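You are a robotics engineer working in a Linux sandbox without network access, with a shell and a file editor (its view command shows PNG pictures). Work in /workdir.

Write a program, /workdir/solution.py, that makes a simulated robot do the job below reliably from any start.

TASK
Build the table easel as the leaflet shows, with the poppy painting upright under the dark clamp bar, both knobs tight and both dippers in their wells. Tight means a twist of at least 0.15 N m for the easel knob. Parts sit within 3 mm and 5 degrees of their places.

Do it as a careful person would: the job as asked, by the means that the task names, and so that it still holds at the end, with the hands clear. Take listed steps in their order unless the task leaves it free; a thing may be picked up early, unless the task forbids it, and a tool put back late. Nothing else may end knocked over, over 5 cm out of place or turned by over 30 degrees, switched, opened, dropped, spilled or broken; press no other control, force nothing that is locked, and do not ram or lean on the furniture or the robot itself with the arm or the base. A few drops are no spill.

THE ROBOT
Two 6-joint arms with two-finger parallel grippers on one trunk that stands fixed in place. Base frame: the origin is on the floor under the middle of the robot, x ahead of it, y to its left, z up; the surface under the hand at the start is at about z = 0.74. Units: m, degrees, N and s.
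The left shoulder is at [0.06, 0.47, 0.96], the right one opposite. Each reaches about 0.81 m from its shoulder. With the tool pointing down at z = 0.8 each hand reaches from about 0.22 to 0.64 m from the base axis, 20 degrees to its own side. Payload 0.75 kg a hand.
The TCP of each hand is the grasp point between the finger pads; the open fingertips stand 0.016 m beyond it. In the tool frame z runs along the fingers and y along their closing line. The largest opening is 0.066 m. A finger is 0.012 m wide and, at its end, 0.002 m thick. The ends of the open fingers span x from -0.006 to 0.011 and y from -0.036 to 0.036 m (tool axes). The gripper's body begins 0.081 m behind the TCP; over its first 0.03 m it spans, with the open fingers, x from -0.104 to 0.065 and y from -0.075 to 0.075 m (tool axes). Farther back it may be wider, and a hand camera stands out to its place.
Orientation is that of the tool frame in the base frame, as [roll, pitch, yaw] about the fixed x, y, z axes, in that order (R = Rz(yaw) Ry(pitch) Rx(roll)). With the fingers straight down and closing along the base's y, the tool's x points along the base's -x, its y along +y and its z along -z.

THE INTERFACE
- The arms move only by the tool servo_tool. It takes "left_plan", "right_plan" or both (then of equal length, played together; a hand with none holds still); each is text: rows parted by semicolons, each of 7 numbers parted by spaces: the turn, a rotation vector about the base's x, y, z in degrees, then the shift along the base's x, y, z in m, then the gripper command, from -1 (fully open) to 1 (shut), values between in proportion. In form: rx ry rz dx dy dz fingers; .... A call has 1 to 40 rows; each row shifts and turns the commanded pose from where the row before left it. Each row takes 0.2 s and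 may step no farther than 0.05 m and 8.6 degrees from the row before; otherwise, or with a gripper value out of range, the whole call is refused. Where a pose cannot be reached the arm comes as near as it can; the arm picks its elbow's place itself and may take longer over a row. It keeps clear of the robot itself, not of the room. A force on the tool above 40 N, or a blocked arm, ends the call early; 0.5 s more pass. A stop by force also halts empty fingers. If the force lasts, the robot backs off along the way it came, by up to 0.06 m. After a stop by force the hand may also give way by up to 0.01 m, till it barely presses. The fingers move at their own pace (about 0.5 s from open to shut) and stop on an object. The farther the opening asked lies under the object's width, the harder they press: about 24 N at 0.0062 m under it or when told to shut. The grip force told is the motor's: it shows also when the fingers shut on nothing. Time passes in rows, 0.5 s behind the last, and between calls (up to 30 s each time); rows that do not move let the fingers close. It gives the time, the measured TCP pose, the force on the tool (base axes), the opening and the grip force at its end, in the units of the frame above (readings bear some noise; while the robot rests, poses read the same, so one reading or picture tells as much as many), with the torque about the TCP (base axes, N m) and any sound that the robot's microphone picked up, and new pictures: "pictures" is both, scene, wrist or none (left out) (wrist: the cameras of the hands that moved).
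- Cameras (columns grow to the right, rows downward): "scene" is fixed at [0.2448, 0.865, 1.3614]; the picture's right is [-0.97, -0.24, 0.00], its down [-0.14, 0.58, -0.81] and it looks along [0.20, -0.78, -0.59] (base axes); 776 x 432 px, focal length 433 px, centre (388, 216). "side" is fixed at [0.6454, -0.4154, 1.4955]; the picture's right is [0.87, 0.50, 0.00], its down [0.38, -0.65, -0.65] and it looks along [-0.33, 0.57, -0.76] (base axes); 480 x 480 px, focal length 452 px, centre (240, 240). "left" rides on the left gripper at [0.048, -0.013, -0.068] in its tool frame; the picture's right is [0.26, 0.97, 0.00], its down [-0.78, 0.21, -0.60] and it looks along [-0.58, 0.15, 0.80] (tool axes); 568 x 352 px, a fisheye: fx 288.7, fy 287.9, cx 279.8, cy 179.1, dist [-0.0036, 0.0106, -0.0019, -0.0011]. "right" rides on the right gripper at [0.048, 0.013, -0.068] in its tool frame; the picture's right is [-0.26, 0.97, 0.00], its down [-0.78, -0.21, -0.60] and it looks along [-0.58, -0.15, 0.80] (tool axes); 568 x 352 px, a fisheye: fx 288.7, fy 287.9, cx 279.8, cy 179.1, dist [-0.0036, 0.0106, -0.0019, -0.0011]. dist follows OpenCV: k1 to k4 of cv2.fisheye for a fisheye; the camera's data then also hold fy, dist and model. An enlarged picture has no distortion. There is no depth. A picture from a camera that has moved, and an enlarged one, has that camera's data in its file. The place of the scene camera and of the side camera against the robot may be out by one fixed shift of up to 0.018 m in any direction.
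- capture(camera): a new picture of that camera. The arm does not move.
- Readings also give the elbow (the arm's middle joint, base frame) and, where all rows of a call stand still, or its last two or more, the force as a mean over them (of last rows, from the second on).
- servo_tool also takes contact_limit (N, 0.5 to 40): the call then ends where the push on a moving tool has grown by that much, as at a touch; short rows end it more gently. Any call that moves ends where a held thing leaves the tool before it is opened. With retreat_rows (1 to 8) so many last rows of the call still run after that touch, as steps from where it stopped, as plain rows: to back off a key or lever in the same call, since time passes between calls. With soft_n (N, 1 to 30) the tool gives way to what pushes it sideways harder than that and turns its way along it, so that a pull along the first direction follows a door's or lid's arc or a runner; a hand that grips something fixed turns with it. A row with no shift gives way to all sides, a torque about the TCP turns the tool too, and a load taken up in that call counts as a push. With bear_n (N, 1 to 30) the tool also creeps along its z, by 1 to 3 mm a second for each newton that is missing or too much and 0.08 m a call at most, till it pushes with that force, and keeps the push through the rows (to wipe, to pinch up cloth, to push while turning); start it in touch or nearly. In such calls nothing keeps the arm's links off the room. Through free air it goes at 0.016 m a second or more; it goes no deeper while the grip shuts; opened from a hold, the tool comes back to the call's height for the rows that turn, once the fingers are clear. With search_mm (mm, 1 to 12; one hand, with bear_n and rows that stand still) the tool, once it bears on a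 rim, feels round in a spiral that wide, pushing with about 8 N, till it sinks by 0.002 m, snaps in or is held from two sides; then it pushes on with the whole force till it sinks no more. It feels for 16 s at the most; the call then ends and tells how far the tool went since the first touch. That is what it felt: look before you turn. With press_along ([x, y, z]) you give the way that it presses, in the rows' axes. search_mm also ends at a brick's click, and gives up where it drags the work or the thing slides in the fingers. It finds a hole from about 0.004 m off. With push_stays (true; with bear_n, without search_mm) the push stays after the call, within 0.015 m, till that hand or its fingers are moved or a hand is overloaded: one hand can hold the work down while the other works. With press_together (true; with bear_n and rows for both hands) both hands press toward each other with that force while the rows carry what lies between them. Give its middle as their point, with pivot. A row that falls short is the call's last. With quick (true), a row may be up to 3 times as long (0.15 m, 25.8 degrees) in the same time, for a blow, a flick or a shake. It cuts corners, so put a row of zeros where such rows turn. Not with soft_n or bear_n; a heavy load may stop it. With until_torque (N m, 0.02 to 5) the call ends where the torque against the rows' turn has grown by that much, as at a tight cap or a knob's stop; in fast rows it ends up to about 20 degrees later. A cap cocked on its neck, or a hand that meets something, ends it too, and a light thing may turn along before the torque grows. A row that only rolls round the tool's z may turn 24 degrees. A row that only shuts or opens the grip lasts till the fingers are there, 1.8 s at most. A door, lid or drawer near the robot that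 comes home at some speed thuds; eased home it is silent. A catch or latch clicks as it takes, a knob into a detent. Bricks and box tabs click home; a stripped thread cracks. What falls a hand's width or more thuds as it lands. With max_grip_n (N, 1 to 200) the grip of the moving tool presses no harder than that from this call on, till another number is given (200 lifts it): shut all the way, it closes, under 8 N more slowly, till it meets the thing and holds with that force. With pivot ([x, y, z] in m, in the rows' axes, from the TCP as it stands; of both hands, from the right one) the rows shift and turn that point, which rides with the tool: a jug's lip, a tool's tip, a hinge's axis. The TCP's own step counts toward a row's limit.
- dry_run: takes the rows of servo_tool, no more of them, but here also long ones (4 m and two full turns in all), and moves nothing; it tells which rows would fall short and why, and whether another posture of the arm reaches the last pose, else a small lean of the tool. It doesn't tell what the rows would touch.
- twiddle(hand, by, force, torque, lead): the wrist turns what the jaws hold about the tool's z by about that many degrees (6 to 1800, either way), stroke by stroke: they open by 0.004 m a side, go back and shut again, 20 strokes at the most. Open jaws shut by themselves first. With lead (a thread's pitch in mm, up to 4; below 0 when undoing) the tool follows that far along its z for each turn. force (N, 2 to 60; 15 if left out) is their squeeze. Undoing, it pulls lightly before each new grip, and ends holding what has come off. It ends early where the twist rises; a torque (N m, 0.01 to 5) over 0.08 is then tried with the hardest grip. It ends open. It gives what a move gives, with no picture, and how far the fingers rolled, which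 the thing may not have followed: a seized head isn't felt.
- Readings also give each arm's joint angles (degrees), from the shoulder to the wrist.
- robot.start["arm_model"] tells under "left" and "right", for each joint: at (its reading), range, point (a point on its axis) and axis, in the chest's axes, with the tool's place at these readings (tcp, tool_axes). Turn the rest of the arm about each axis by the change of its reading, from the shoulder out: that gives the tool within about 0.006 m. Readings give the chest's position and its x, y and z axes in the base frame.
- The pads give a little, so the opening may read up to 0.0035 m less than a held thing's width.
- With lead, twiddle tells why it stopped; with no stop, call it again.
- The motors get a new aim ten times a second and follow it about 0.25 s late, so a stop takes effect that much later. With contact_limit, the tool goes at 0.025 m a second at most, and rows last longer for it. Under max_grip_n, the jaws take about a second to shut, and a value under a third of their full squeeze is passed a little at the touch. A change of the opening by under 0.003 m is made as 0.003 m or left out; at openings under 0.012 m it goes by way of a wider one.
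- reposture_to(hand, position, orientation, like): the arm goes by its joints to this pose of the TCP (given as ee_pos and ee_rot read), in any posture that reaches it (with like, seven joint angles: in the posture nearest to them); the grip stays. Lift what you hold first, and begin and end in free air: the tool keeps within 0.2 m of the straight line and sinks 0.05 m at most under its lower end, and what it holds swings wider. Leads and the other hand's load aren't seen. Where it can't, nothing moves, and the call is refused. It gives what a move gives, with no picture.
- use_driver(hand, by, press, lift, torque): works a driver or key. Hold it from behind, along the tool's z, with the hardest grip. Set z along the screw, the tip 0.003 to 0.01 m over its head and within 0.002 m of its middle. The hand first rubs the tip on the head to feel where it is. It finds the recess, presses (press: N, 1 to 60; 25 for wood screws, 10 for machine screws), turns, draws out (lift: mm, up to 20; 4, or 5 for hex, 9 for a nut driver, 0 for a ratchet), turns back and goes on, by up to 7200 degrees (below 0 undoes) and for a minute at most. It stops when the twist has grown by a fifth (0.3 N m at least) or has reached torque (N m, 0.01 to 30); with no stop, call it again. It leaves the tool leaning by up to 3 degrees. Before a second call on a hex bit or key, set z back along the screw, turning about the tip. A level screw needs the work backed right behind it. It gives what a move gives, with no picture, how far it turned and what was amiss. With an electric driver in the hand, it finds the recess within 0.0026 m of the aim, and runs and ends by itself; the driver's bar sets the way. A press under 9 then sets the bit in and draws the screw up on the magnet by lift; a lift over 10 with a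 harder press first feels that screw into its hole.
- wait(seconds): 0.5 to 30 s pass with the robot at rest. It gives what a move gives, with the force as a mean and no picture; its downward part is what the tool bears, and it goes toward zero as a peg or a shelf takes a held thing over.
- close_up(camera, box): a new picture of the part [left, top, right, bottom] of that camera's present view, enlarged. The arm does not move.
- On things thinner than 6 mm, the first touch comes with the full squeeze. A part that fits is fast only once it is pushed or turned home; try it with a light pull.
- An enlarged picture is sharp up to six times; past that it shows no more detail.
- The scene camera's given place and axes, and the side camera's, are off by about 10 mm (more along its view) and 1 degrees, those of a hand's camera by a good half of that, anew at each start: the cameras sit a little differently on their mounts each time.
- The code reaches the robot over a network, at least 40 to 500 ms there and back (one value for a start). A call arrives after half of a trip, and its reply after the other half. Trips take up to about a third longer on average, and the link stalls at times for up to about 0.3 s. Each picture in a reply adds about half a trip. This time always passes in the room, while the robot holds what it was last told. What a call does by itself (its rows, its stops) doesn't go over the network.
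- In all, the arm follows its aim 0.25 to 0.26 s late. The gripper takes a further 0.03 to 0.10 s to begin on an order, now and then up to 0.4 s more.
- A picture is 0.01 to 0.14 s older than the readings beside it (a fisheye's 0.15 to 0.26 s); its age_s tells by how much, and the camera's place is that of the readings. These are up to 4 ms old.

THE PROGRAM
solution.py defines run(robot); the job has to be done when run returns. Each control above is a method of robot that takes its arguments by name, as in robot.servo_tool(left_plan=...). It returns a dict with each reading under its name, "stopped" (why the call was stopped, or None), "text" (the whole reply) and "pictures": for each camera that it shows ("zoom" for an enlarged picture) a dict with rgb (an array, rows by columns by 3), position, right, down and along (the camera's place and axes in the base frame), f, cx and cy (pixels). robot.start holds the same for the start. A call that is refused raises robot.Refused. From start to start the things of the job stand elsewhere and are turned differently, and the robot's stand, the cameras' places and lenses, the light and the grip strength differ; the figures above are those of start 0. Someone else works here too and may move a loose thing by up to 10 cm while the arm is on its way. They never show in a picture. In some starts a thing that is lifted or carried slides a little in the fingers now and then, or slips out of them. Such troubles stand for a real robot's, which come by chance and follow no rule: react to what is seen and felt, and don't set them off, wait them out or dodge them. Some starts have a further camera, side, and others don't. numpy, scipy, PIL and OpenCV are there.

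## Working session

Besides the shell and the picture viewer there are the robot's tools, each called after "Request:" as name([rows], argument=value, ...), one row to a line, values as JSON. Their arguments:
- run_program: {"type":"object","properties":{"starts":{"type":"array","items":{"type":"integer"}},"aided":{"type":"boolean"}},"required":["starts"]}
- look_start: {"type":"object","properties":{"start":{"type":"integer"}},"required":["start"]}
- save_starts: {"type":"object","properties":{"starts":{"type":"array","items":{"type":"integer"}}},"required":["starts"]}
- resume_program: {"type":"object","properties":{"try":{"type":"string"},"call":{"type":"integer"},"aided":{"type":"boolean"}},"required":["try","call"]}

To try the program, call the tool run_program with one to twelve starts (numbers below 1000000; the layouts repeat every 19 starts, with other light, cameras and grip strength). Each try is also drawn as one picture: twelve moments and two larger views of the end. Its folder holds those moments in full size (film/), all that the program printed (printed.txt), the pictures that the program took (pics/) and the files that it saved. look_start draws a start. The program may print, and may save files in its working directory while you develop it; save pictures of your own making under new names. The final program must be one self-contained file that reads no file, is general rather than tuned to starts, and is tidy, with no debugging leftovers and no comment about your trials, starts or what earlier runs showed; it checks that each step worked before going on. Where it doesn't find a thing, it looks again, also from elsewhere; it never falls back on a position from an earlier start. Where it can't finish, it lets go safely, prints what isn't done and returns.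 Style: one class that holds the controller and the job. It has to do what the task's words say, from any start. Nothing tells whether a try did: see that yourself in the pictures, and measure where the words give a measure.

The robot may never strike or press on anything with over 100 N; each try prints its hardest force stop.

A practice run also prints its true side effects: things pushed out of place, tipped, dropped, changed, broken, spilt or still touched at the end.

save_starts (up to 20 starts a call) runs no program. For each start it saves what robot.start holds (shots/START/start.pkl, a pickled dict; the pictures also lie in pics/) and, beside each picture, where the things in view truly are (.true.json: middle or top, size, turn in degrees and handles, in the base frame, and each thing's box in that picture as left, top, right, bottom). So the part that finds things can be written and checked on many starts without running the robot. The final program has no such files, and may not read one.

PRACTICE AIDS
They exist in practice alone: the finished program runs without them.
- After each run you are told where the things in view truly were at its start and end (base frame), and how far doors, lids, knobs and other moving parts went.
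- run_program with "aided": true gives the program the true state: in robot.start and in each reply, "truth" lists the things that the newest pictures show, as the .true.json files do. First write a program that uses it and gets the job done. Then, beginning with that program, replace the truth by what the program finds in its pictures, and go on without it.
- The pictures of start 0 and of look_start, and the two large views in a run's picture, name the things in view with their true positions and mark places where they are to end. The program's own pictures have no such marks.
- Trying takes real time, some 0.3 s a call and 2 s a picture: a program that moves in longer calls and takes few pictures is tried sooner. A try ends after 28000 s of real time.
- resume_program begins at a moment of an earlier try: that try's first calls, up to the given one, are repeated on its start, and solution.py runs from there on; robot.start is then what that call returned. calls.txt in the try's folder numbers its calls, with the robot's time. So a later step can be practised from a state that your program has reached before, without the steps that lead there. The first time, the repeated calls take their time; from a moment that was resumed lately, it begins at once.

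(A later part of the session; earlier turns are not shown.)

```bash
cd /workdir; cat src/50_*.py src/55_*.py src/57_*.py
```

```text
    # ------------------------------------------------------------ belief

    def add(self, name, parent, T, doubt, kind=None):
        """Enters a frame, or enters it anew, with an error that is independent of all others."""
        if name in self.frames:
            slot, kind = self.frames[name].slot, kind or self.frames[name].kind
        else:
            slot = slice(len(self.covariance), len(self.covariance) + 6)
            self.covariance = np.pad(self.covariance, (0, 6))
        self.frames[name] = Record(parent=parent, T=T, slot=slot, kind=kind)
        self.covariance[slot] = self.covariance[:, slot] = 0
        self.covariance[slot, slot] = doubt

    def lineage(self, name):
        return [name] + self.lineage(self.frames[name].parent) if name else []

    def place(self, name):
        frame = self.frames[name]
        return self.place(frame.parent) @ frame.T if frame.parent else frame.T

    def relative(self, name, origin):
        return inverse(self.place(origin)) @ self.place(name)

    def joints(self, hand):
        return self.arms[hand].read + self.arms[hand].offsets

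    def sensitivity(self, name, origin):
        """How the errors of all frames move one frame, in its own axes, against another."""
        J = np.zeros((6, len(self.covariance)))
        ours, theirs = set(self.lineage(name)), set(self.lineage(origin))
        for link in ours ^ theirs:
            frame = self.frames[link]
            if link.endswith('flange'):
                hand = link.split()[0]
                moves = adjoint(self.place(frame.parent)) @ joint_twists(hand, self.joints(hand))
            else:
                moves = adjoint(self.place(link))
            J[:, frame.slot] = moves if link in ours else -moves
        return adjoint(inverse(self.place(name))) @ J

    def doubt(self, name, origin):
        J = self.sensitivity(name, origin)
        return J @ self.covariance @ J.T

    def loosen(self, name, doubt):
        slot = self.frames[name].slot
        self.covariance[slot, slot] += doubt

    def attach(self, name, parent, doubt):
        """From now on the frame moves with another parent."""
        frame, J = self.frames[name], self.sensitivity(name, parent)
        frame.T, frame.parent = self.relative(name, parent), parent
        self.covariance[frame.slot] = J @ self.covariance
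        self.covariance[:, frame.slot] = self.covariance @ J.T
        self.loosen(name, doubt)

    def relabel(self, name, twin):
        """Turns the frame of a thing into that of one of its twins."""
        frame, A = self.frames[name], adjoint(inverse(twin))
        frame.T = frame.T @ twin
        self.covariance[frame.slot] = A @ self.covariance[frame.slot]
        self.covariance[:, frame.slot] = self.covariance[:, frame.slot] @ A.T

    def remember(self):
        return (self.covariance.copy(), {name: frame.T for name, frame in self.frames.items()},
                {hand: arm.offsets for hand, arm in self.arms.items()})

    def restore(self, memory, correction=None):
        """Goes back to a remembered belief, with or without a correction of its errors."""
        self.covariance, poses, offsets = memory[0].copy(), *memory[1:]
        correction = np.zeros(len(self.covariance)) if correction is None else correction
        for name, frame in self.frames.items():
            frame.T = poses[name] @ twist(correction[frame.slot])
        for hand, arm in self.arms.items():
            flange = self.frames[hand + ' flange']
            arm.offsets = offsets[hand] + correction[flange.slot]
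            flange.T = links(hand, self.joints(hand))[3]

    def measure(self, name, origin, error, noise):
        """Takes in that a frame, seen from another, is off by this twist, give or take the noise."""
        J = self.sensitivity(name, origin)
        gain = self.covariance @ J.T @ np.linalg.inv(J @ self.covariance @ J.T + noise)
        self.restore(self.remember(), gain @ error)
        self.covariance -= gain @ J @ self.covariance

    def note(self, reply):
        """Takes over the readings of a reply. What was known of a hand's drift fades as it moves."""
        self.reply = reply
        for hand, arm in self.arms.items():
            before, arm.read = arm.read, read_joints(reply, hand)
            arm.opening = reply[hand + '_gripper_width'] * 1000
            self.frames[hand + ' flange'].T = links(hand, self.joints(hand))[3]
            self.frames[hand + ' finger+'].T = shift(y=arm.opening / 2)
            self.frames[hand + ' finger-'].T = shift(y=-arm.opening / 2)
            drift, kept = self.frames[hand + ' drift'], np.exp(-np.abs(arm.read - before).max() / 40)
            drift.T = twist(untwist(drift.T) * kept)
            self.covariance[drift.slot] *= kept
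            self.covariance[:, drift.slot] *= kept
            self.loosen(hand + ' drift', DRIFT * (1 - kept ** 2))
        return reply

    def things(self):
        return [name for name, frame in self.frames.items() if frame.kind and 'table' in self.lineage(name)]

    def solids(self, name):
        return carried(self.place(name), MODELS[self.frames[name].kind].solids)

    def arm_solids(self, hand, q):
        upper, fore = (self.place(hand + ' shoulder') @ T for T in links(hand, q)[:2])
        return np.concatenate([carried(upper, MODELS['upper arm'].solids), carried(fore, MODELS['forearm'].solids)], -3)

    def all_solids(self, but=()):
        things = [self.solids(name) for name, frame in self.frames.items() if frame.kind and name not in {*but, *self.lost}]
        return np.concatenate(things + [self.arm_solids(hand, self.joints(hand)) for hand in HANDS if hand not in but])

    # ------------------------------------------------------------ seeing

    def view(self, camera, picture):
        if camera not in self.tints:
            self.tints[camera] = table_tint(self.lenses[camera])
        return Record(camera=camera, picture=picture, tones=colours(picture) - self.tints[camera])

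    def outline_in(self, view, name, nudge=np.zeros(6)):
        body, back = MODELS[self.frames[name].kind], inverse(self.place(name) @ twist(nudge))
        blockers = np.concatenate([body.solids, carried(back, self.all_solids(but=[name]))])
        return outline(body, view.picture, back @ self.place(view.camera + ' camera'), blockers)

    def align(self, view, name, need=FITS):
        """Corrects the belief so that the thing's edges lie on those of the view, if enough of them can.
        Gives the share of its edge points that fit, or None if too few are in view."""
        memory, J = self.remember(), self.sensitivity(name, view.camera + ' camera')
        root = np.linalg.cholesky(J @ self.covariance @ J.T + VIEW_NOISE)
        whiten = np.linalg.inv(root).T
        gain, guess, reach, share = self.covariance @ J.T @ whiten, np.zeros(6), None, None
        for stage in range(5):
            line = self.outline_in(view, name, VIEW_NOISE @ whiten @ guess)
            if len(line.uv) < 12:
                share = share and 0.
                break
            slopes, tries = line.slopes @ root, guess[None]
            if reach is None:
                reach = max(2.5 * np.percentile(np.linalg.norm(slopes, axis=1) / line.scale, 80), 2.5)
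                tries = np.r_[tries, self.random.normal(size=(int(min(4 * reach, 60)), 6))]
                need += .15 * ramp(reach, 6, 20)
            found = edges_across(view.tones, line, int(np.clip(reach * np.median(line.scale), 4, 120)))
            widths = np.geomspace(reach / (3 if stage else 5), max(reach / 10, .25), 9)
            guess, rest, fits = pull_onto_edges(slopes, line.scale, *found, guess, tries, widths)
            self.restore(memory, gain @ guess)
            share = fits.mean()
            if reach < 2:
                break
            reach = np.clip(reach / 3.5, 1.2, 25 / 2 ** stage)
        if share and share >= need and guess @ guess < 36:
            self.covariance -= gain @ (np.eye(6) - rest) @ gain.T
            return share
        self.restore(memory)
        return share and min(share, need - .01)


    def follow_up(self, view, name, doubt, carrier=None):
        """Aligns a thing. Unless it fits well, it is also sought as if it, or its carrier, had moved by about the doubt."""
        before = self.remember()
        near, after = self.align(view, name) or 0, self.remember()
        if near < .85:
            self.restore(before)
            self.loosen(carrier or name, doubt)
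            if (self.align(view, name) or 0) >= max(near + .1, .7):
                return True
            self.restore(after)
        return near >= FITS

    def edge_points(self, name, near=None, radius=np.inf):
        """Points just off the thing's edges, in the world."""
        samples = MODELS[self.frames[name].kind].samples
        points = apply(self.place(name), samples[:, :3] + .5 * (samples[:, 6:9] + samples[:, 9:12]))
        return points if near is None else points[np.linalg.norm(points - near, axis=1) < radius]

    def shown(self, camera, points, eye=None, solids=None):
        eye = self.place(camera + ' camera') if eye is None else eye
        solids = self.all_solids() if solids is None else solids
        return in_frame(self.lenses[camera], apply(inverse(eye), points)) & ~hidden(points, eye[:3, 3], solids)

    def snap(self, camera, points=None, border=15):
        """A picture, enlarged round the points if they fill only a part of it. None if they are not in view."""
        lens, box = self.lenses[camera], None
        if points is not None:
            seen = apply(inverse(self.place(camera + ' camera')), points[self.shown(camera, points)])
            if len(seen) < 8:
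                return None
            uv, size = pixels(lens, seen), np.array(lens['rgb'].shape[1::-1])
            half = np.maximum(np.ptp(uv, axis=0) / 2 + border * lens['f'] / np.linalg.norm(seen, axis=1).mean(), 30)
            middle = (uv.min(0) + uv.max(0)) / 2
            if (half / size).max() < .3:
                box = [int(side) for side in (*np.maximum(middle - half, 0), *np.minimum(middle + half, size))]
        self.note(self.robot.wait(seconds=.5))
        reply = self.robot.close_up(camera=camera, box=box) if box else self.robot.capture(camera=camera)
        return self.view(camera, reply['pictures']['zoom' if box else camera])

    def observe(self, camera, names, points=None):
        """Takes a picture and aligns the things in it. Gives the share of each one's edges that fit."""
        view = self.snap(camera, np.concatenate([self.edge_points(n) for n in names]) if points is None else points)
        return {name: view and self.align(view, name) for name in names}

    def find_lookout(self, hand, groups, across=None, avoid=None, distance=(200, 330), pitch=(100, 175), eagerness=1.):
        """A posture from which the hand's camera sees each group of points, at right angles to across if given."""
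        points, count = np.concatenate(groups), 3000
        aims = turn(Z, self.random.uniform(0, 360, count)) @ turn(Y, self.random.uniform(*pitch, count))
        eyes = (shift(*(points.min(0) + points.max(0)) / 2) @ aims @ shift(z=-self.random.uniform(*distance, count))
                @ turn(Z, self.random.uniform(0, 360, count)) @ turn(X, self.random.uniform(-18, 5, count)))
        q, margin = self.postures(hand, eyes @ self.relative(hand, hand + ' camera'))
        cost = eagerness * np.abs(q - self.joints(hand)) @ [2, 2, 2, 1, 1, .5] / 600 + self.random.uniform(0, .1, count)
        if across is not None:
            cost += (eyes[:, :3, 2] @ across) ** 2
        best = [i for i in np.argsort(cost) if margin[i] > 10][:120]
        best = np.array(best, int)[self.room(hand, q[best], avoid=avoid) > 22][:40]
        others, own = self.all_solids(but=self.own_frames(hand)), self.hand_solids(hand)
        for i in best:
            solids = np.concatenate([others, carried(eyes[i] @ self.relative(hand, hand + ' camera'), own)])
            cost[i] -= sum(np.sqrt(self.shown(hand, group[::1 + len(group) // 40], eyes[i], solids).mean())
                           for group in groups) * 3 / len(groups)
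        return q[best[np.argsort(cost[best])]]

    def go_look(self, hand, groups, **wishes):
        return any(self.travel(hand, q) for q in self.find_lookout(hand, groups, **wishes)[:3])


    # ------------------------------------------------------------ finding

    def keep(self, view):
        """Makes a view fit to search in, also after the arms have moved."""
        view.eye, view.distances = self.place(view.camera + ' camera'), edge_distances(view.tones)
        view.level = np.percentile(view.tones[::3, ::3, 0], 90)
        view.arms = view.taken = covered(view.picture, view.eye, self.all_solids(but=self.things()))
        return view

    def set_aside(self, views, name):
        """Marks in the views what the arms and the other things account for."""
        others = [self.solids(other)[other in BOARDS:] for other in self.things() if other != name and other not in self.lost]
        for view in views:
            view.eye = self.place(view.camera + ' camera') if view.camera in self.fixed_cameras else view.eye
            view.taken = view.arms | covered(view.picture, view.eye, [solid for solids in others for solid in solids])

    @staticmethod
    def score(views, kind, poses, tolerance=1.2, count=150):
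        """How well the thing, at each of these poses, explains the views."""
        sums, middles = np.zeros((6 if tolerance else 2, len(poses))), apply(poses, MODELS[kind].middle[None])[:, 0]
        for view in views:
            chosen = np.flatnonzero(in_frame(view.picture, apply(inverse(view.eye), middles), -30))
            if len(chosen):
                sums[:, chosen] += agreement(view, kind, poses[chosen], tolerance, count)
        return merged(sums)

    def dropper(self, kind):
        """A function that lowers or raises poses of a thing till it lies on the table, a board or a rack."""
        heights = np.full((FIELD[1] - FIELD[0]) // CELL, self.place('table')[2, 3] + 2 * (kind not in SEATS), np.float32)
        for board in BOARDS if kind in SEATS else ():
            for solid in self.solids(board)[:1 if kind == 'painting' else None] if board in self.frames else ():
                cv2.fillConvexPoly(heights, np.int32((solid[4:, 1::-1] - FIELD[0, ::-1]) / CELL), solid[4:, 2].mean())
        feet = MODELS[kind].samples[:, :3]
        feet = feet[np.any([rest[2, :3] @ feet.T < (rest[2, :3] @ feet.T).min() + 8 for rest in LOOKS[kind].rests], 0)]

        def drop(poses):
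            points = apply(np.float32(poses), np.float32(feet))
            cells = np.clip((points[..., :2] - FIELD[0]) / CELL, 0, np.subtract(heights.shape, 1)).astype(int)
            return shift(z=(heights[cells[..., 0], cells[..., 1]] - points[..., 2]).max(1) + 1.7 * (kind == 'knob') * poses[:, 2, 2]) @ poses
        return drop

    def climb(self, views, kind, poses, stages, drop=None):
        """Improves the poses by random steps, keeping fewer at each stage. With drop they stay as they rest."""
        body = MODELS[kind]
        for keep, step in stages:
            brood = 1000 // keep
            tries = np.repeat(poses[:keep], brood, 0)
            change = self.random.normal(size=(len(tries), 6)) * self.random.uniform(0, 1.6 * step, (len(tries), 1))
            change[:, :3] *= 50 / np.maximum(np.abs(tries[:, :3, :3]) @ body.radii, 25)
            change *= [0, 0, 1, 1, 1, 0] if drop else [1, 1, 1, 1, 1, .6]
            change[::brood] = 0
            middles = apply(tries, body.middle[None])[:, 0]
            tries = shift(*(middles + change[:, 3:]).T) @ turned(change[:, :3]) @ shift(*-middles.T) @ tries
            tries = drop(tries) if drop else tries
            scores = self.score(views, kind, tries, max(.7 * step, 1.2), 40 if step > 3 else 90).reshape(-1, brood)
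            poses = tries.reshape(-1, brood, 4, 4)[np.arange(len(scores)), scores.argmax(1)][np.argsort(-scores.max(1))]
        return poses

    def guesses(self, kind, count=40000):
        """Random poses in which a thing may stand; the painting stands only in its holder."""
        rests = LOOKS[kind].rests[self.random.integers(len(LOOKS[kind].rests), size=count)] @ shift(*-MODELS[kind].middle)
        x, y, yaw = self.random.uniform([*FIELD[0], 0], [*FIELD[1], 360], (count, 3)).T
        if kind == 'painting':
            return (self.place('right board') @ shift(y / 10, HOLDER_Y) @ turn(Z, yaw // 180 * 180) @ rests)[:600]
        if kind in BOARDS:
            y, yaw = np.abs(y) * BOARDS[kind], yaw / 6 - 120
        return shift(x, y) @ turn(Z, yaw) @ rests

    def seek(self, views, name, kind):
        """The pose of a thing that explains the views best, its score and whether it lies askew."""
        self.set_aside(views, name)
        drop, middle = self.dropper(kind), MODELS[kind].middle
        poses = drop(self.guesses(kind))
        for keep, tolerance, count in ((3000, 0, 12), (100, 8, 40)):
            poses = poses[np.argsort(-self.score(views, kind, poses, tolerance, count))[:keep]]
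        poses = self.climb(views, kind, poses, [(100, 9), (40, 5), (16, 3)], drop)[:6]
        if kind not in BOARDS:
            middles = apply(poses, middle[None])[:, 0].T
            poses = np.r_[poses, shift(*middles) @ turn(Z, 180) @ shift(*-middles) @ poses]
        poses = self.climb(views, kind, poses, [(12, 2.5), (12, 1.5), (4, 1)], drop)
        askew = self.climb(views, kind, poses, [(4, 4), (4, 3), (4, 2), (2, 1)])[0] if kind in SEATS else poses[0]
        resting, free = self.score(views, kind, np.array([poses[0], askew]))
        tilt, rise = np.linalg.norm(askew[2, :3] - poses[0, 2, :3]) / DEG, (apply(askew, middle) - apply(poses[0], middle))[2]
        if free > resting + .05 and (tilt > 6 * 25 / MODELS[kind].radii[:2].clip(25, 60).max() or abs(rise) > 4):
            return Record(T=askew, score=free, askew=True)
        return Record(T=poses[0], score=resting, askew=False)

    def enter(self, name, kind, found):
        """Takes a thing that was found into the belief."""
        A = adjoint(pose(found.T[:3, :3].T, MODELS[kind].middle))
        doubt = spread([3, 3, 2], [3, 3, 2.5]) if found.askew else spread([.3, .3, 2], [3, 3, .4])
        self.add(name, 'table', inverse(self.place('table')) @ found.T, A @ doubt @ A.T, kind)
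        self.lost.discard(name)

    def register(self, view, names):
        """Finds out how the camera stands to the things as a whole, then aligns each. Gives those that fit."""
        frame, before = view.camera + ' camera', self.remember()
        view.eye, view.taken = self.place(frame), view.arms
        counts = {name: len(self.outline_in(view, name).uv) for name in names}
        names = sorted((name for name in names if counts[name] > 11), key=lambda name: -counts[name])
        if not names:
            return []
        anchor, root = self.place(names[0]), np.linalg.cholesky(self.doubt(names[0], frame) + VIEW_NOISE)
        size, tries = np.linalg.norm(root[3:]), np.zeros((1, 6))
        if size > 5:
            for share in np.geomspace(1.2, .1, 6):
                tries = np.repeat(tries, 600 // len(tries), 0)
                tries += share * self.random.normal(size=tries.shape) * self.random.random((len(tries), 1)) ** .5
                errors = tries @ root.T
                moves = anchor @ shift(*errors[:, 3:].T) @ turned(errors[:, :3]) @ inverse(anchor)
                sums = sum(agreement(view, self.frames[name].kind, moves @ self.place(name), max(share * size / 3, 1.5), 40)
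                           for name in names[:7])
                tries = tries[np.argsort(-merged(sums) * (1 - (tries ** 2).sum(1) / 300))[:20]]
            self.measure(names[0], frame, root @ tries[0], spread(.7, 2.5))
        fitting = [name for name in names if (self.align(view, name) or 0) >= FITS]
        if 2 * sum(counts[name] for name in fitting) < sum(counts[name] for name in names):
            self.restore(before)
            return []
        view.eye = self.place(frame)
        return fitting
```

```bash
cd /workdir; cat src/60_*.py src/65_*.py
```

```text
    # ------------------------------------------------------------ planning moves

    def postures(self, hand, tools):
        """The joint angles for tool poses in the world, and the margin (about millimetres) left to the arm's limits."""
        flanges = inverse(self.place(hand + ' shoulder')) @ tools @ self.relative(hand + ' flange', hand)
        q, slack = solve_arm(hand, flanges)
        return q, np.minimum(slack - 8, 3 * joint_room(q - self.arms[hand].offsets))

    def tool_at(self, hand, q):
        return self.place(hand + ' shoulder') @ links(hand, q)[3] @ self.relative(hand, hand + ' flange')

    def own_frames(self, hand):
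        return [name for name in self.frames if hand in self.lineage(name)]

    def hand_solids(self, hand, opening=None):
        """The gripper in the tool's frame: with the given opening and empty, or as it is and with its load."""
        arm = self.arms[hand]
        half = (arm.opening if opening is None else opening) / 2
        parts = [(np.eye(4), hand + ' palm'), (shift(y=half), 'finger+'), (shift(y=-half), 'finger-')]
        if arm.load and opening is None:
            parts.append((self.frames[arm.load].T, self.frames[arm.load].kind))
        return np.concatenate([carried(T, MODELS[kind].solids) for T, kind in parts])

    def obstacles(self, but):
        return np.concatenate([self.all_solids(but), self.keep_out])

    def room(self, hand, q, avoid=None):
        """The clearance of the arm and its load in each posture."""
        moving = np.concatenate([carried(self.tool_at(hand, q), self.hand_solids(hand)), self.arm_solids(hand, q)[:, 1:]], 1)
        fixed = self.obstacles(self.own_frames(hand))
        return clearance(moving, fixed if avoid is None else np.concatenate([fixed, avoid]))

    def swept(self, hand, tools):
        """The room that the arm and its load take in these tool poses."""
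        parts = carried(tools, self.hand_solids(hand)), self.arm_solids(hand, self.postures(hand, tools)[0])
        return np.concatenate(parts, 1).reshape(-1, 8, 3)

    def between(self, hand, start, goal, spacing):
        """Postures from one to the other, so close that no point of the hand moves much more than the spacing."""
        corners = apply(self.tool_at(hand, np.linspace(start, goal, 8)), 130 * np.r_[np.eye(3), -np.eye(3)])
        length = np.linalg.norm(np.diff(corners, axis=0), axis=2).sum(0).max()
        return np.linspace(start, goal, int(max(length / spacing, np.abs(goal - start).max() * 2 / spacing)) + 2)

    def route(self, hand, goal, margin, direct):
        """Waypoints to the goal that keep clear of everything and hold a load as level as at the ends."""
        ends = np.array([self.joints(hand), goal])
        end_room, end_places = self.room(hand, ends), self.tool_at(hand, ends)[:, :3, 3]
        load = self.arms[hand].load
        up = self.frames[load].T[:3, 2] if load else np.zeros(3)
        lowest = np.cos(np.arccos(np.clip(self.tool_at(hand, ends)[:, 2, :3] @ up, -1, 1)).max() + 25 * DEG)

        def allowed(q):
            tools = self.tool_at(hand, q)
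            away = np.linalg.norm(tools[:, None, :3, 3] - end_places, axis=2)
            need = np.minimum(margin, (end_room - 2 + .12 * away).min(1))
            return (self.room(hand, q) >= need) & (tools[:, 2, :3] @ up >= lowest)

        def passable(start, end):
            q = self.between(hand, start, end, 14)
            return allowed(q[::4]).all() and allowed(q).all()

        if end_room[1] < -1:
            return None
        if direct and passable(*ends):
            return list(ends)
        share = np.clip(self.random.uniform(-.3, 1.3, (400, 1)), 0, 1)
        stray = self.random.normal([0, -.6, -.2, 0, 0, 0], 1, (400, 6)) * self.random.uniform(.3, 1.5, (400, 1))
        vias = ends[0] + share * (ends[1] - ends[0]) + stray * [14, 18, 14, 25, 18, 25]
        vias = vias[(joint_room(vias - self.arms[hand].offsets) > 0) & (vias[:, 2] > 36)]
        vias = vias[allowed(vias)]
        detour = np.linalg.norm((vias[:, None] - ends) * [2, 2, 2, 1, 1, .7], axis=2).sum(1)
        trees = [[ends[0]]], [[ends[1]]]
        for via in vias[np.argsort(detour)][:90]:
            reached = [next((path + [via] for path in tree[:1] + sorted(tree[1:], key=lambda p: np.abs(p[-1] - via).sum())[:2]
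                             if passable(path[-1], via)), None) for tree in trees]
            if all(reached):
                return reached[0] + reached[1][-2::-1]
            for tree, path in zip(trees, reached):
                tree += [path] if path else []
        return None

    # ------------------------------------------------------------ moving

    def send(self, hand, aims, touching=False, **options):
        """Plays joint aims as rows. In free air, whatever lag friction does not explain is taken as the aim's own
        error and so made good by the next move. Tells whether all rows ran."""
        arm, complete = self.arms[hand], True
        for start in range(0, len(aims), 40):
            tools = links(hand, np.array([arm.aim, *aims[start:start + 40]]))[3]
            rows = [np.r_[step_between(a, b) / [1, 1, 1, 1000, 1000, 1000], 1 - 2 * arm.asked / FULL_OPENING]
                    for a, b in zip(tools, tools[1:])]
            plan = '; '.join(' '.join(f'{value:.6f}' for value in row) for row in rows)
            reply = self.note(self.robot.servo_tool(**{hand + '_plan': plan}, **options))
            arm.aim = aims[start:start + 40][-1]
            complete = not reply['stopped'] and 'as far as the arm can' not in reply['text']
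            if not complete:
                arm.aim = arm.read + np.mean(dead_band(hand, arm.read), 0)
            self.check_hold(hand)
            if not complete:
                break
        if not touching:
            arm.aim = arm.read + np.clip(arm.aim - arm.read, *dead_band(hand, arm.read))
        return complete

    def follow(self, hand, path, touching=False, **options):
        """Goes through the postures, one a row, with the aim of each joint ahead by its friction."""
        arm, aims = self.arms[hand], []
        path = np.asarray(path) - arm.offsets
        lead = np.clip(arm.aim - arm.read, *dead_band(hand, arm.read))
        ahead = path[np.minimum(np.arange(len(path) - 1) + 3, len(path) - 1)]
        for here, there, change in zip(path, path[1:], ahead - path[:-1]):
            low, high = dead_band(hand, here)
            before, lead = lead, np.where(change > .05, high, np.where(change < -.05, low, lead))
            if not aims and np.abs(lead - before).max() > .4:
                aims.append(here + lead)
            aims.append(there + lead)
        while True:
            chain = np.array([arm.aim, *aims])
            tools = links(hand, chain)[3]
            steps = np.array([step_between(a, b) for a, b in zip(tools, tools[1:])])
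            long = np.flatnonzero((np.linalg.norm(steps[:, :3], axis=1) > 8.4) | (np.linalg.norm(steps[:, 3:], axis=1) > 48))
            if not len(long):
                return self.send(hand, aims, touching, **options)
            aims = list(np.insert(aims, long, (chain[long] + chain[long + 1]) / 2, 0))

    def travel(self, hand, goal):
        """Goes to a posture by a clear route, easing in and out of each leg. If stopped, it goes back and round."""
        for direct in (True, False):
            waypoints = self.route(hand, goal, 20 if direct else 40, direct) or self.route(hand, goal, 10, direct)
            if waypoints is None:
                return False
            path = [waypoints[0]]
            for start, end in zip(waypoints, waypoints[1:]):
                fine, k = self.between(hand, start, end, 2), 0
                while k < len(fine) - 1:
                    k = min(k + int(min(14 if self.arms[hand].load else 18, 3 + min(k, len(fine) - k) / 2)), len(fine) - 1)
                    path.append(fine[k])
            if self.follow(hand, path + [goal]):
                return True
            reached = np.argmin(np.abs(np.array(path) - self.joints(hand)).max(1))
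            self.follow(hand, [self.joints(hand), *path[:max(reached, 1)][:-6:-1]])
        return False

    def move_to(self, hand, tool):
        require(self.travel(hand, self.postures(hand, tool)[0]), f'the {hand} arm found no clear way')

    def glide(self, hand, goal, pace=8., touching=False, **options):
        """Moves the tool along a straight line, by so many millimetres a row."""
        start = self.place(hand)
        step = step_between(start, goal)
        rows = int(max(np.linalg.norm(step[3:]), 3 * np.linalg.norm(step[:3])) / pace) + 1
        path, margin = self.postures(hand, np.array([blend(start, goal, share) for share in np.linspace(0, 1, rows + 1)]))
        if margin[1:].min() < min(margin[0], -5) - 1 or np.abs(np.diff(path, axis=0)).max() > 45:
            return False
        return self.follow(hand, path, touching, **options)

    def settle(self, hand, name, goal, tolerance, tries=9):
        """Brings the tool, or a thing that it holds, to within a tolerance for each turn and shift of the goal."""
        for _ in range(tries):
            if np.all(np.abs(untwist(inverse(goal) @ self.place(name))) <= tolerance):
                return True
            self.glide(hand, goal @ self.relative(hand, name), 5)
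        return np.all(np.abs(untwist(inverse(goal) @ self.place(name))) <= 2 * np.asarray(tolerance))

    def set_fingers(self, hand, opening, force=200):
        arm = self.arms[hand]
        arm.asked = min(opening, FULL_OPENING)
        self.send(hand, [arm.aim] * 2, touching=True, max_grip_n=force)

    def park(self, hand):
        return np.abs(self.joints(hand) - PARKED).max() < 5 or self.travel(hand, PARKED)

    # ------------------------------------------------------------ planning grips

    def named(self, kind, parents):
        return [name for name, frame in self.frames.items() if frame.kind == kind and frame.parent in parents]

    def scenery(self, but=()):
        """Everything but the arms, their loads and the named things."""
        return self.obstacles([*but, *(name for hand in HANDS for name in self.own_frames(hand))])

    def reach_for(self, hand, tools):
        """How easily the arm makes each run of tool poses (first axis): at most 1, and 0 if it can't."""
        q, margin = self.postures(hand, tools)
        return np.sqrt(np.clip(np.minimum(margin.min(0), 70 - np.abs(np.diff(q, axis=0)).max((0, -1))) / 40, 0, 1))

    def room_for(self, hand, tools, openings, fixed, wanted=True):
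        """How freely the open gripper passes through each run of tool poses: at most 1, and 0 if it can't."""
        room, openings = np.zeros(tools.shape[1:-2]), np.minimum(openings, FULL_OPENING)
        for opening in np.unique(openings):
            chosen = np.broadcast_to(wanted & (openings == opening), room.shape).copy()
            room[chosen] = 1
            for run in tools:
                if chosen.any():
                    gaps = clearance(carried(run[chosen], self.hand_solids(hand, opening)), fixed, 7.)
                    room[chosen] = np.clip((gaps - 1.5) / 5.5, 0, room[chosen])
                    chosen &= room > 0
        return room

    @staticmethod
    def runs(tools, *lifts):
        """The poses that the tool passes as it comes to each of these, and as it moves on by each lift."""
        return np.array([tools @ shift(z=-BACK_OFF), tools @ shift(z=-BACK_OFF / 2), tools, *(shift(*lift) @ tools for lift in lifts)])

    def seat_runs(self, kind, seat, grips):
        part = PARTS[kind]
        return self.runs(seat @ part.twins[:, None] @ grips, *np.outer([.25, .6, 1], (part.entry + HOVER) * seat[:3, 2]))

    @staticmethod
    def merit(reach, room):
        return np.where((reach > 0) & (room > 0), reach + room / 2, -np.inf)

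    def rate(self, hand, tools, openings, fixed):
        """The merit of each run of tool poses: at most 1.5, and minus infinity if it can't be made."""
        reach = self.reach_for(hand, tools)
        room = self.room_for(hand, tools, openings, fixed, reach > 0)
        if room.any():
            forearms = self.arm_solids(hand, self.postures(hand, tools[::2, room > 0])[0])[:, :, -1].swapaxes(0, 1)
            room[room > 0] *= ramp(clearance(forearms, fixed), 10, 30)
        return self.merit(reach, room)

    def rate_taking(self, hand, name, gone=()):
        """The merit of each skew, twin and grip for taking a thing from where it lies."""
        part, fixed = PARTS[self.frames[name].kind], self.scenery(gone)
        tools = self.place(name) @ part.twins[:, None] @ part.poses
        return np.array([self.rate(hand, self.runs(tools @ skewed(skew), LIFT * Z), part.widths + GAP + abs(skew) / 3, fixed)
                         - abs(skew) / 40
                         for skew in part.skews])

    def strokes(self, hand, name, seat, grips):
        """How far the hand can turn a knob on its stud clockwise, starting from each twin with each grip."""
        part = PARTS['knob']
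        tools = seat @ part.twins[:, None] @ grips
        q = self.postures(hand, tools)[0]
        usable = self.rate(hand, np.array([tools, shift(*THREAD_RISE * seat[:3, 2]) @ tools]), part.widths[0] + GAP, self.scenery([name])) > .9
        linked = usable & np.roll(usable, 1, 0) & (np.abs(q - np.roll(q, 1, 0)).max(-1) < 45)
        return AROUND[1] * np.cumprod([np.roll(linked, k, 0) for k in range(14)], 0).sum(0)

    def plan_strokes(self, name, seat):
        """The hand, the grip and the angles with which a knob is best screwed down."""
        part, plans = PARTS['knob'], []
        for hand in HANDS:
            strokes = self.strokes(hand, name, seat, part.poses)
            middles = (AROUND[:, None] - strokes // 2) // AROUND[1] % len(AROUND)
            entries = self.rate(hand, self.runs(seat @ part.twins[:, None] @ part.poses), part.widths + GAP, self.scenery([name]))
            merit = np.take_along_axis(entries, middles, 0) / 3 - 2 * part.costs - 150 / np.maximum(strokes, 1)
            twin, grip = np.unravel_index(np.argmax(merit), merit.shape)
            plans.append(Record(hand=hand, grip=part.twins[twin] @ part.poses[grip], stroke=strokes[twin, grip], merit=merit[twin, grip],
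                                middle=-((AROUND[twin] - AROUND[middles[twin, grip]]) % 360)))
        best = max(plans, key=lambda plan: plan.merit)
        return best if best.merit > -9 else None

    def rate_seating(self, hand, name, seat, grips, widths):
        """The merit of each twin and grip for bringing a thing down into a seat, given in the world."""
        kind = self.frames[name].kind
        merit = self.rate(hand, self.seat_runs(kind, seat, grips), widths + GAP, self.scenery([name]))
        if kind == 'knob':
            strokes = self.strokes(hand, name, seat, grips)
            return np.where(strokes >= 30, merit - 15 / np.maximum(strokes, 1), -np.inf)
        return merit

    def rate_grips(self, hand, name, seat):
        part = PARTS[self.frames[name].kind]
        return self.rate_seating(hand, name, seat, part.poses, part.widths).max(0) - part.costs

    def rate_sites(self, sites):
        """The merit of building the rest with the base at each of these poses."""
        built = np.concatenate([MODELS['base'].solids, bulk(-400, 400, -400, 400, -20, 0).solids])
        total, gone = np.zeros(len(sites)), []
        for kind, seats in SEATS.items():
            part, names, merits = PARTS[kind], self.named(kind, ['table']), []
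            takes = [{hand: self.rate_taking(hand, name, gone).max((0, 1)) for hand in HANDS} for name in names]
            bodies = carried(seats, MODELS[kind].solids)
            for k, seat in enumerate(seats):
                tools, puts = self.seat_runs(kind, seat, part.poses), {}
                for hand in HANDS:
                    room = self.room_for(hand, tools, part.widths + GAP, np.concatenate([built, *np.delete(bodies, k, 0)]))
                    reach = np.zeros((len(sites),) + room.shape)
                    reach[:, room > 0] = [self.reach_for(hand, site @ tools[[0, 2, -1]][:, room > 0]) for site in sites]
                    puts[hand] = np.sort(self.merit(reach, room), 1)[:, -6 if kind == 'knob' else -1] - part.costs
                merits.append([np.max([np.maximum(np.minimum(puts[hand], take[hand] + .3), puts[hand] - HANDOVER_COST * (
                    1 if len(part.twins) < 6 and take[OTHER[hand]].max() > -np.inf else 2.5)).max(1) for hand in HANDS], 0) for take in takes])
            merits = np.maximum(merits, -10)
            total += np.maximum(np.trace(merits), np.trace(merits[::-1]))
            built, gone = np.concatenate([built, *bodies]), gone + names
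        return total

    def plan_handover(self, giver, name, grip, width, wanted):
        """Where the giver should hold out a thing and how the other hand should take it, best first.
        Wanted is the merit of each grip for what the taker has to do next."""
        taker, part, body = OTHER[giver], PARTS[self.frames[name].kind], MODELS[self.frames[name].kind].solids
        tools = self.runs(part.twins[:, None] @ part.poses)
        giving = np.concatenate([body, *carried(self.runs(grip), self.hand_solids(giver, min(width + GAP, FULL_OPENING)))])
        room = self.room_for(taker, tools, part.widths + GAP, giving, wanted > -np.inf)
        twins, grips = np.nonzero(room > .6)
        count, fixed = 1500, self.scenery([name])
        tilts = self.random.uniform(0, 45, count) * self.random.integers(0, 2, count)
        places = (shift(*self.random.uniform([230, -260, 850], [540, 260, 1150], (count, 3)).T) @ turn(Z, self.random.uniform(0, 360, count))
                  @ turn(X, tilts) @ turn(Z, self.random.uniform(0, 360, count)) @ shift(*-body.mean((0, 1))))
        usable = np.flatnonzero(self.reach_for(giver, self.runs(places @ grip)) > .6)
        usable = usable[clearance(np.concatenate([carried(places[usable], giving), self.arm_solids(
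            giver, self.postures(giver, places[usable] @ grip)[0])[:, 1:]], 1), fixed) > 25]
        if not len(usable) or not len(grips):
            return
        reach = self.reach_for(taker, places[usable, None] @ tools[::2, None, twins, grips])
        merit = np.where(reach > .6, reach / 2 + wanted[grips] - tilts[usable, None] / 90, -np.inf)
        for _ in range(40):
            m, g = np.unravel_index(np.argmax(merit), merit.shape)
            if merit[m, g] == -np.inf:
                return
            place, run = places[usable[m]], places[usable[m]] @ tools[:, twins[g], grips[g]]
            arms = self.arm_solids(taker, self.postures(taker, run)[0])[:, 1:], self.arm_solids(giver, self.postures(giver, place @ grip)[0])
            hands = carried(run, self.hand_solids(taker, FULL_OPENING)), carried(place, giving)
            if min(clearance(hands[0], np.r_[fixed, arms[1]]).min(), clearance(arms[0], np.r_[fixed, arms[1], hands[1]]).min()) > 20:
                yield Record(place=place, twin=twins[g], grip=grips[g], merit=merit[m, g])
                merit[:, g] = -np.inf
            merit[m] = -np.inf

    def plan_passing(self, giver, name, grip, width, puts):
        """The next handover on the way to a grip that can seat the thing: to the other hand, or there and back."""
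        taker, part = OTHER[giver], PARTS[self.frames[name].kind]
        plan = next(self.plan_handover(giver, name, grip, width, puts[taker]), None)
        if plan is None and puts[giver].max() > -np.inf:
            outward = np.linalg.norm(apply(part.poses, -100 * Z)[:, 0] - apply(grip, -100 * Z), axis=1) / 150 - part.costs
            for there in islice(self.plan_handover(giver, name, grip, width, outward), 6):
                back = next(self.plan_handover(taker, name, part.poses[there.grip], part.widths[there.grip], puts[giver]), None)
                if back:
                    there.merit = back.merit - HANDOVER_COST
                    return there
        return plan

    def plan_fetch(self, names, seat):
        """Which of the things to take for a seat, with which hand and how."""
        part, options = PARTS[self.frames[names[0]].kind], []
        puts = {hand: self.rate_grips(hand, names[0], seat) for hand in HANDS}
        for name, hand in product(names, HANDS):
            takes = self.rate_taking(hand, name) + self.random.uniform(0, .1, len(part.costs))
            for g in np.flatnonzero(takes.max((0, 1)) > -np.inf):
                skew, twin = np.unravel_index(np.argmax(takes[..., g]), takes.shape[:2])
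                options.append(Record(name=name, hand=hand, skew=part.skews[skew], twin=twin, grip=g, ease=takes[skew, twin, g],
                                      merit=takes[skew, twin, g] + puts[hand][g]))
        best = max(options, key=lambda option: option.merit, default=None)
        if best is None or best.merit > 3 - 2 * HANDOVER_COST:
            return best
        tried = []
        while options and len(tried) < 8:
            tips = [apply(part.poses[option.grip], -100 * Z) for option in tried]
            option = max(options, key=lambda o: o.ease - part.costs[o.grip] / 2 + min(
                [200] + [np.linalg.norm(apply(part.poses[o.grip], -100 * Z) - tip) for tip in tips]) / 200)
            options.remove(option)
            tried.append(option)
            passing = self.plan_passing(option.hand, option.name, part.poses[option.grip], part.widths[option.grip], puts)
            if passing:
                option.merit = max(option.merit, option.ease - part.costs[option.grip] / 2 + passing.merit - .5 - HANDOVER_COST)
        best = max(tried + [best], key=lambda option: option.merit)
        return best if best.merit > -np.inf else None
```

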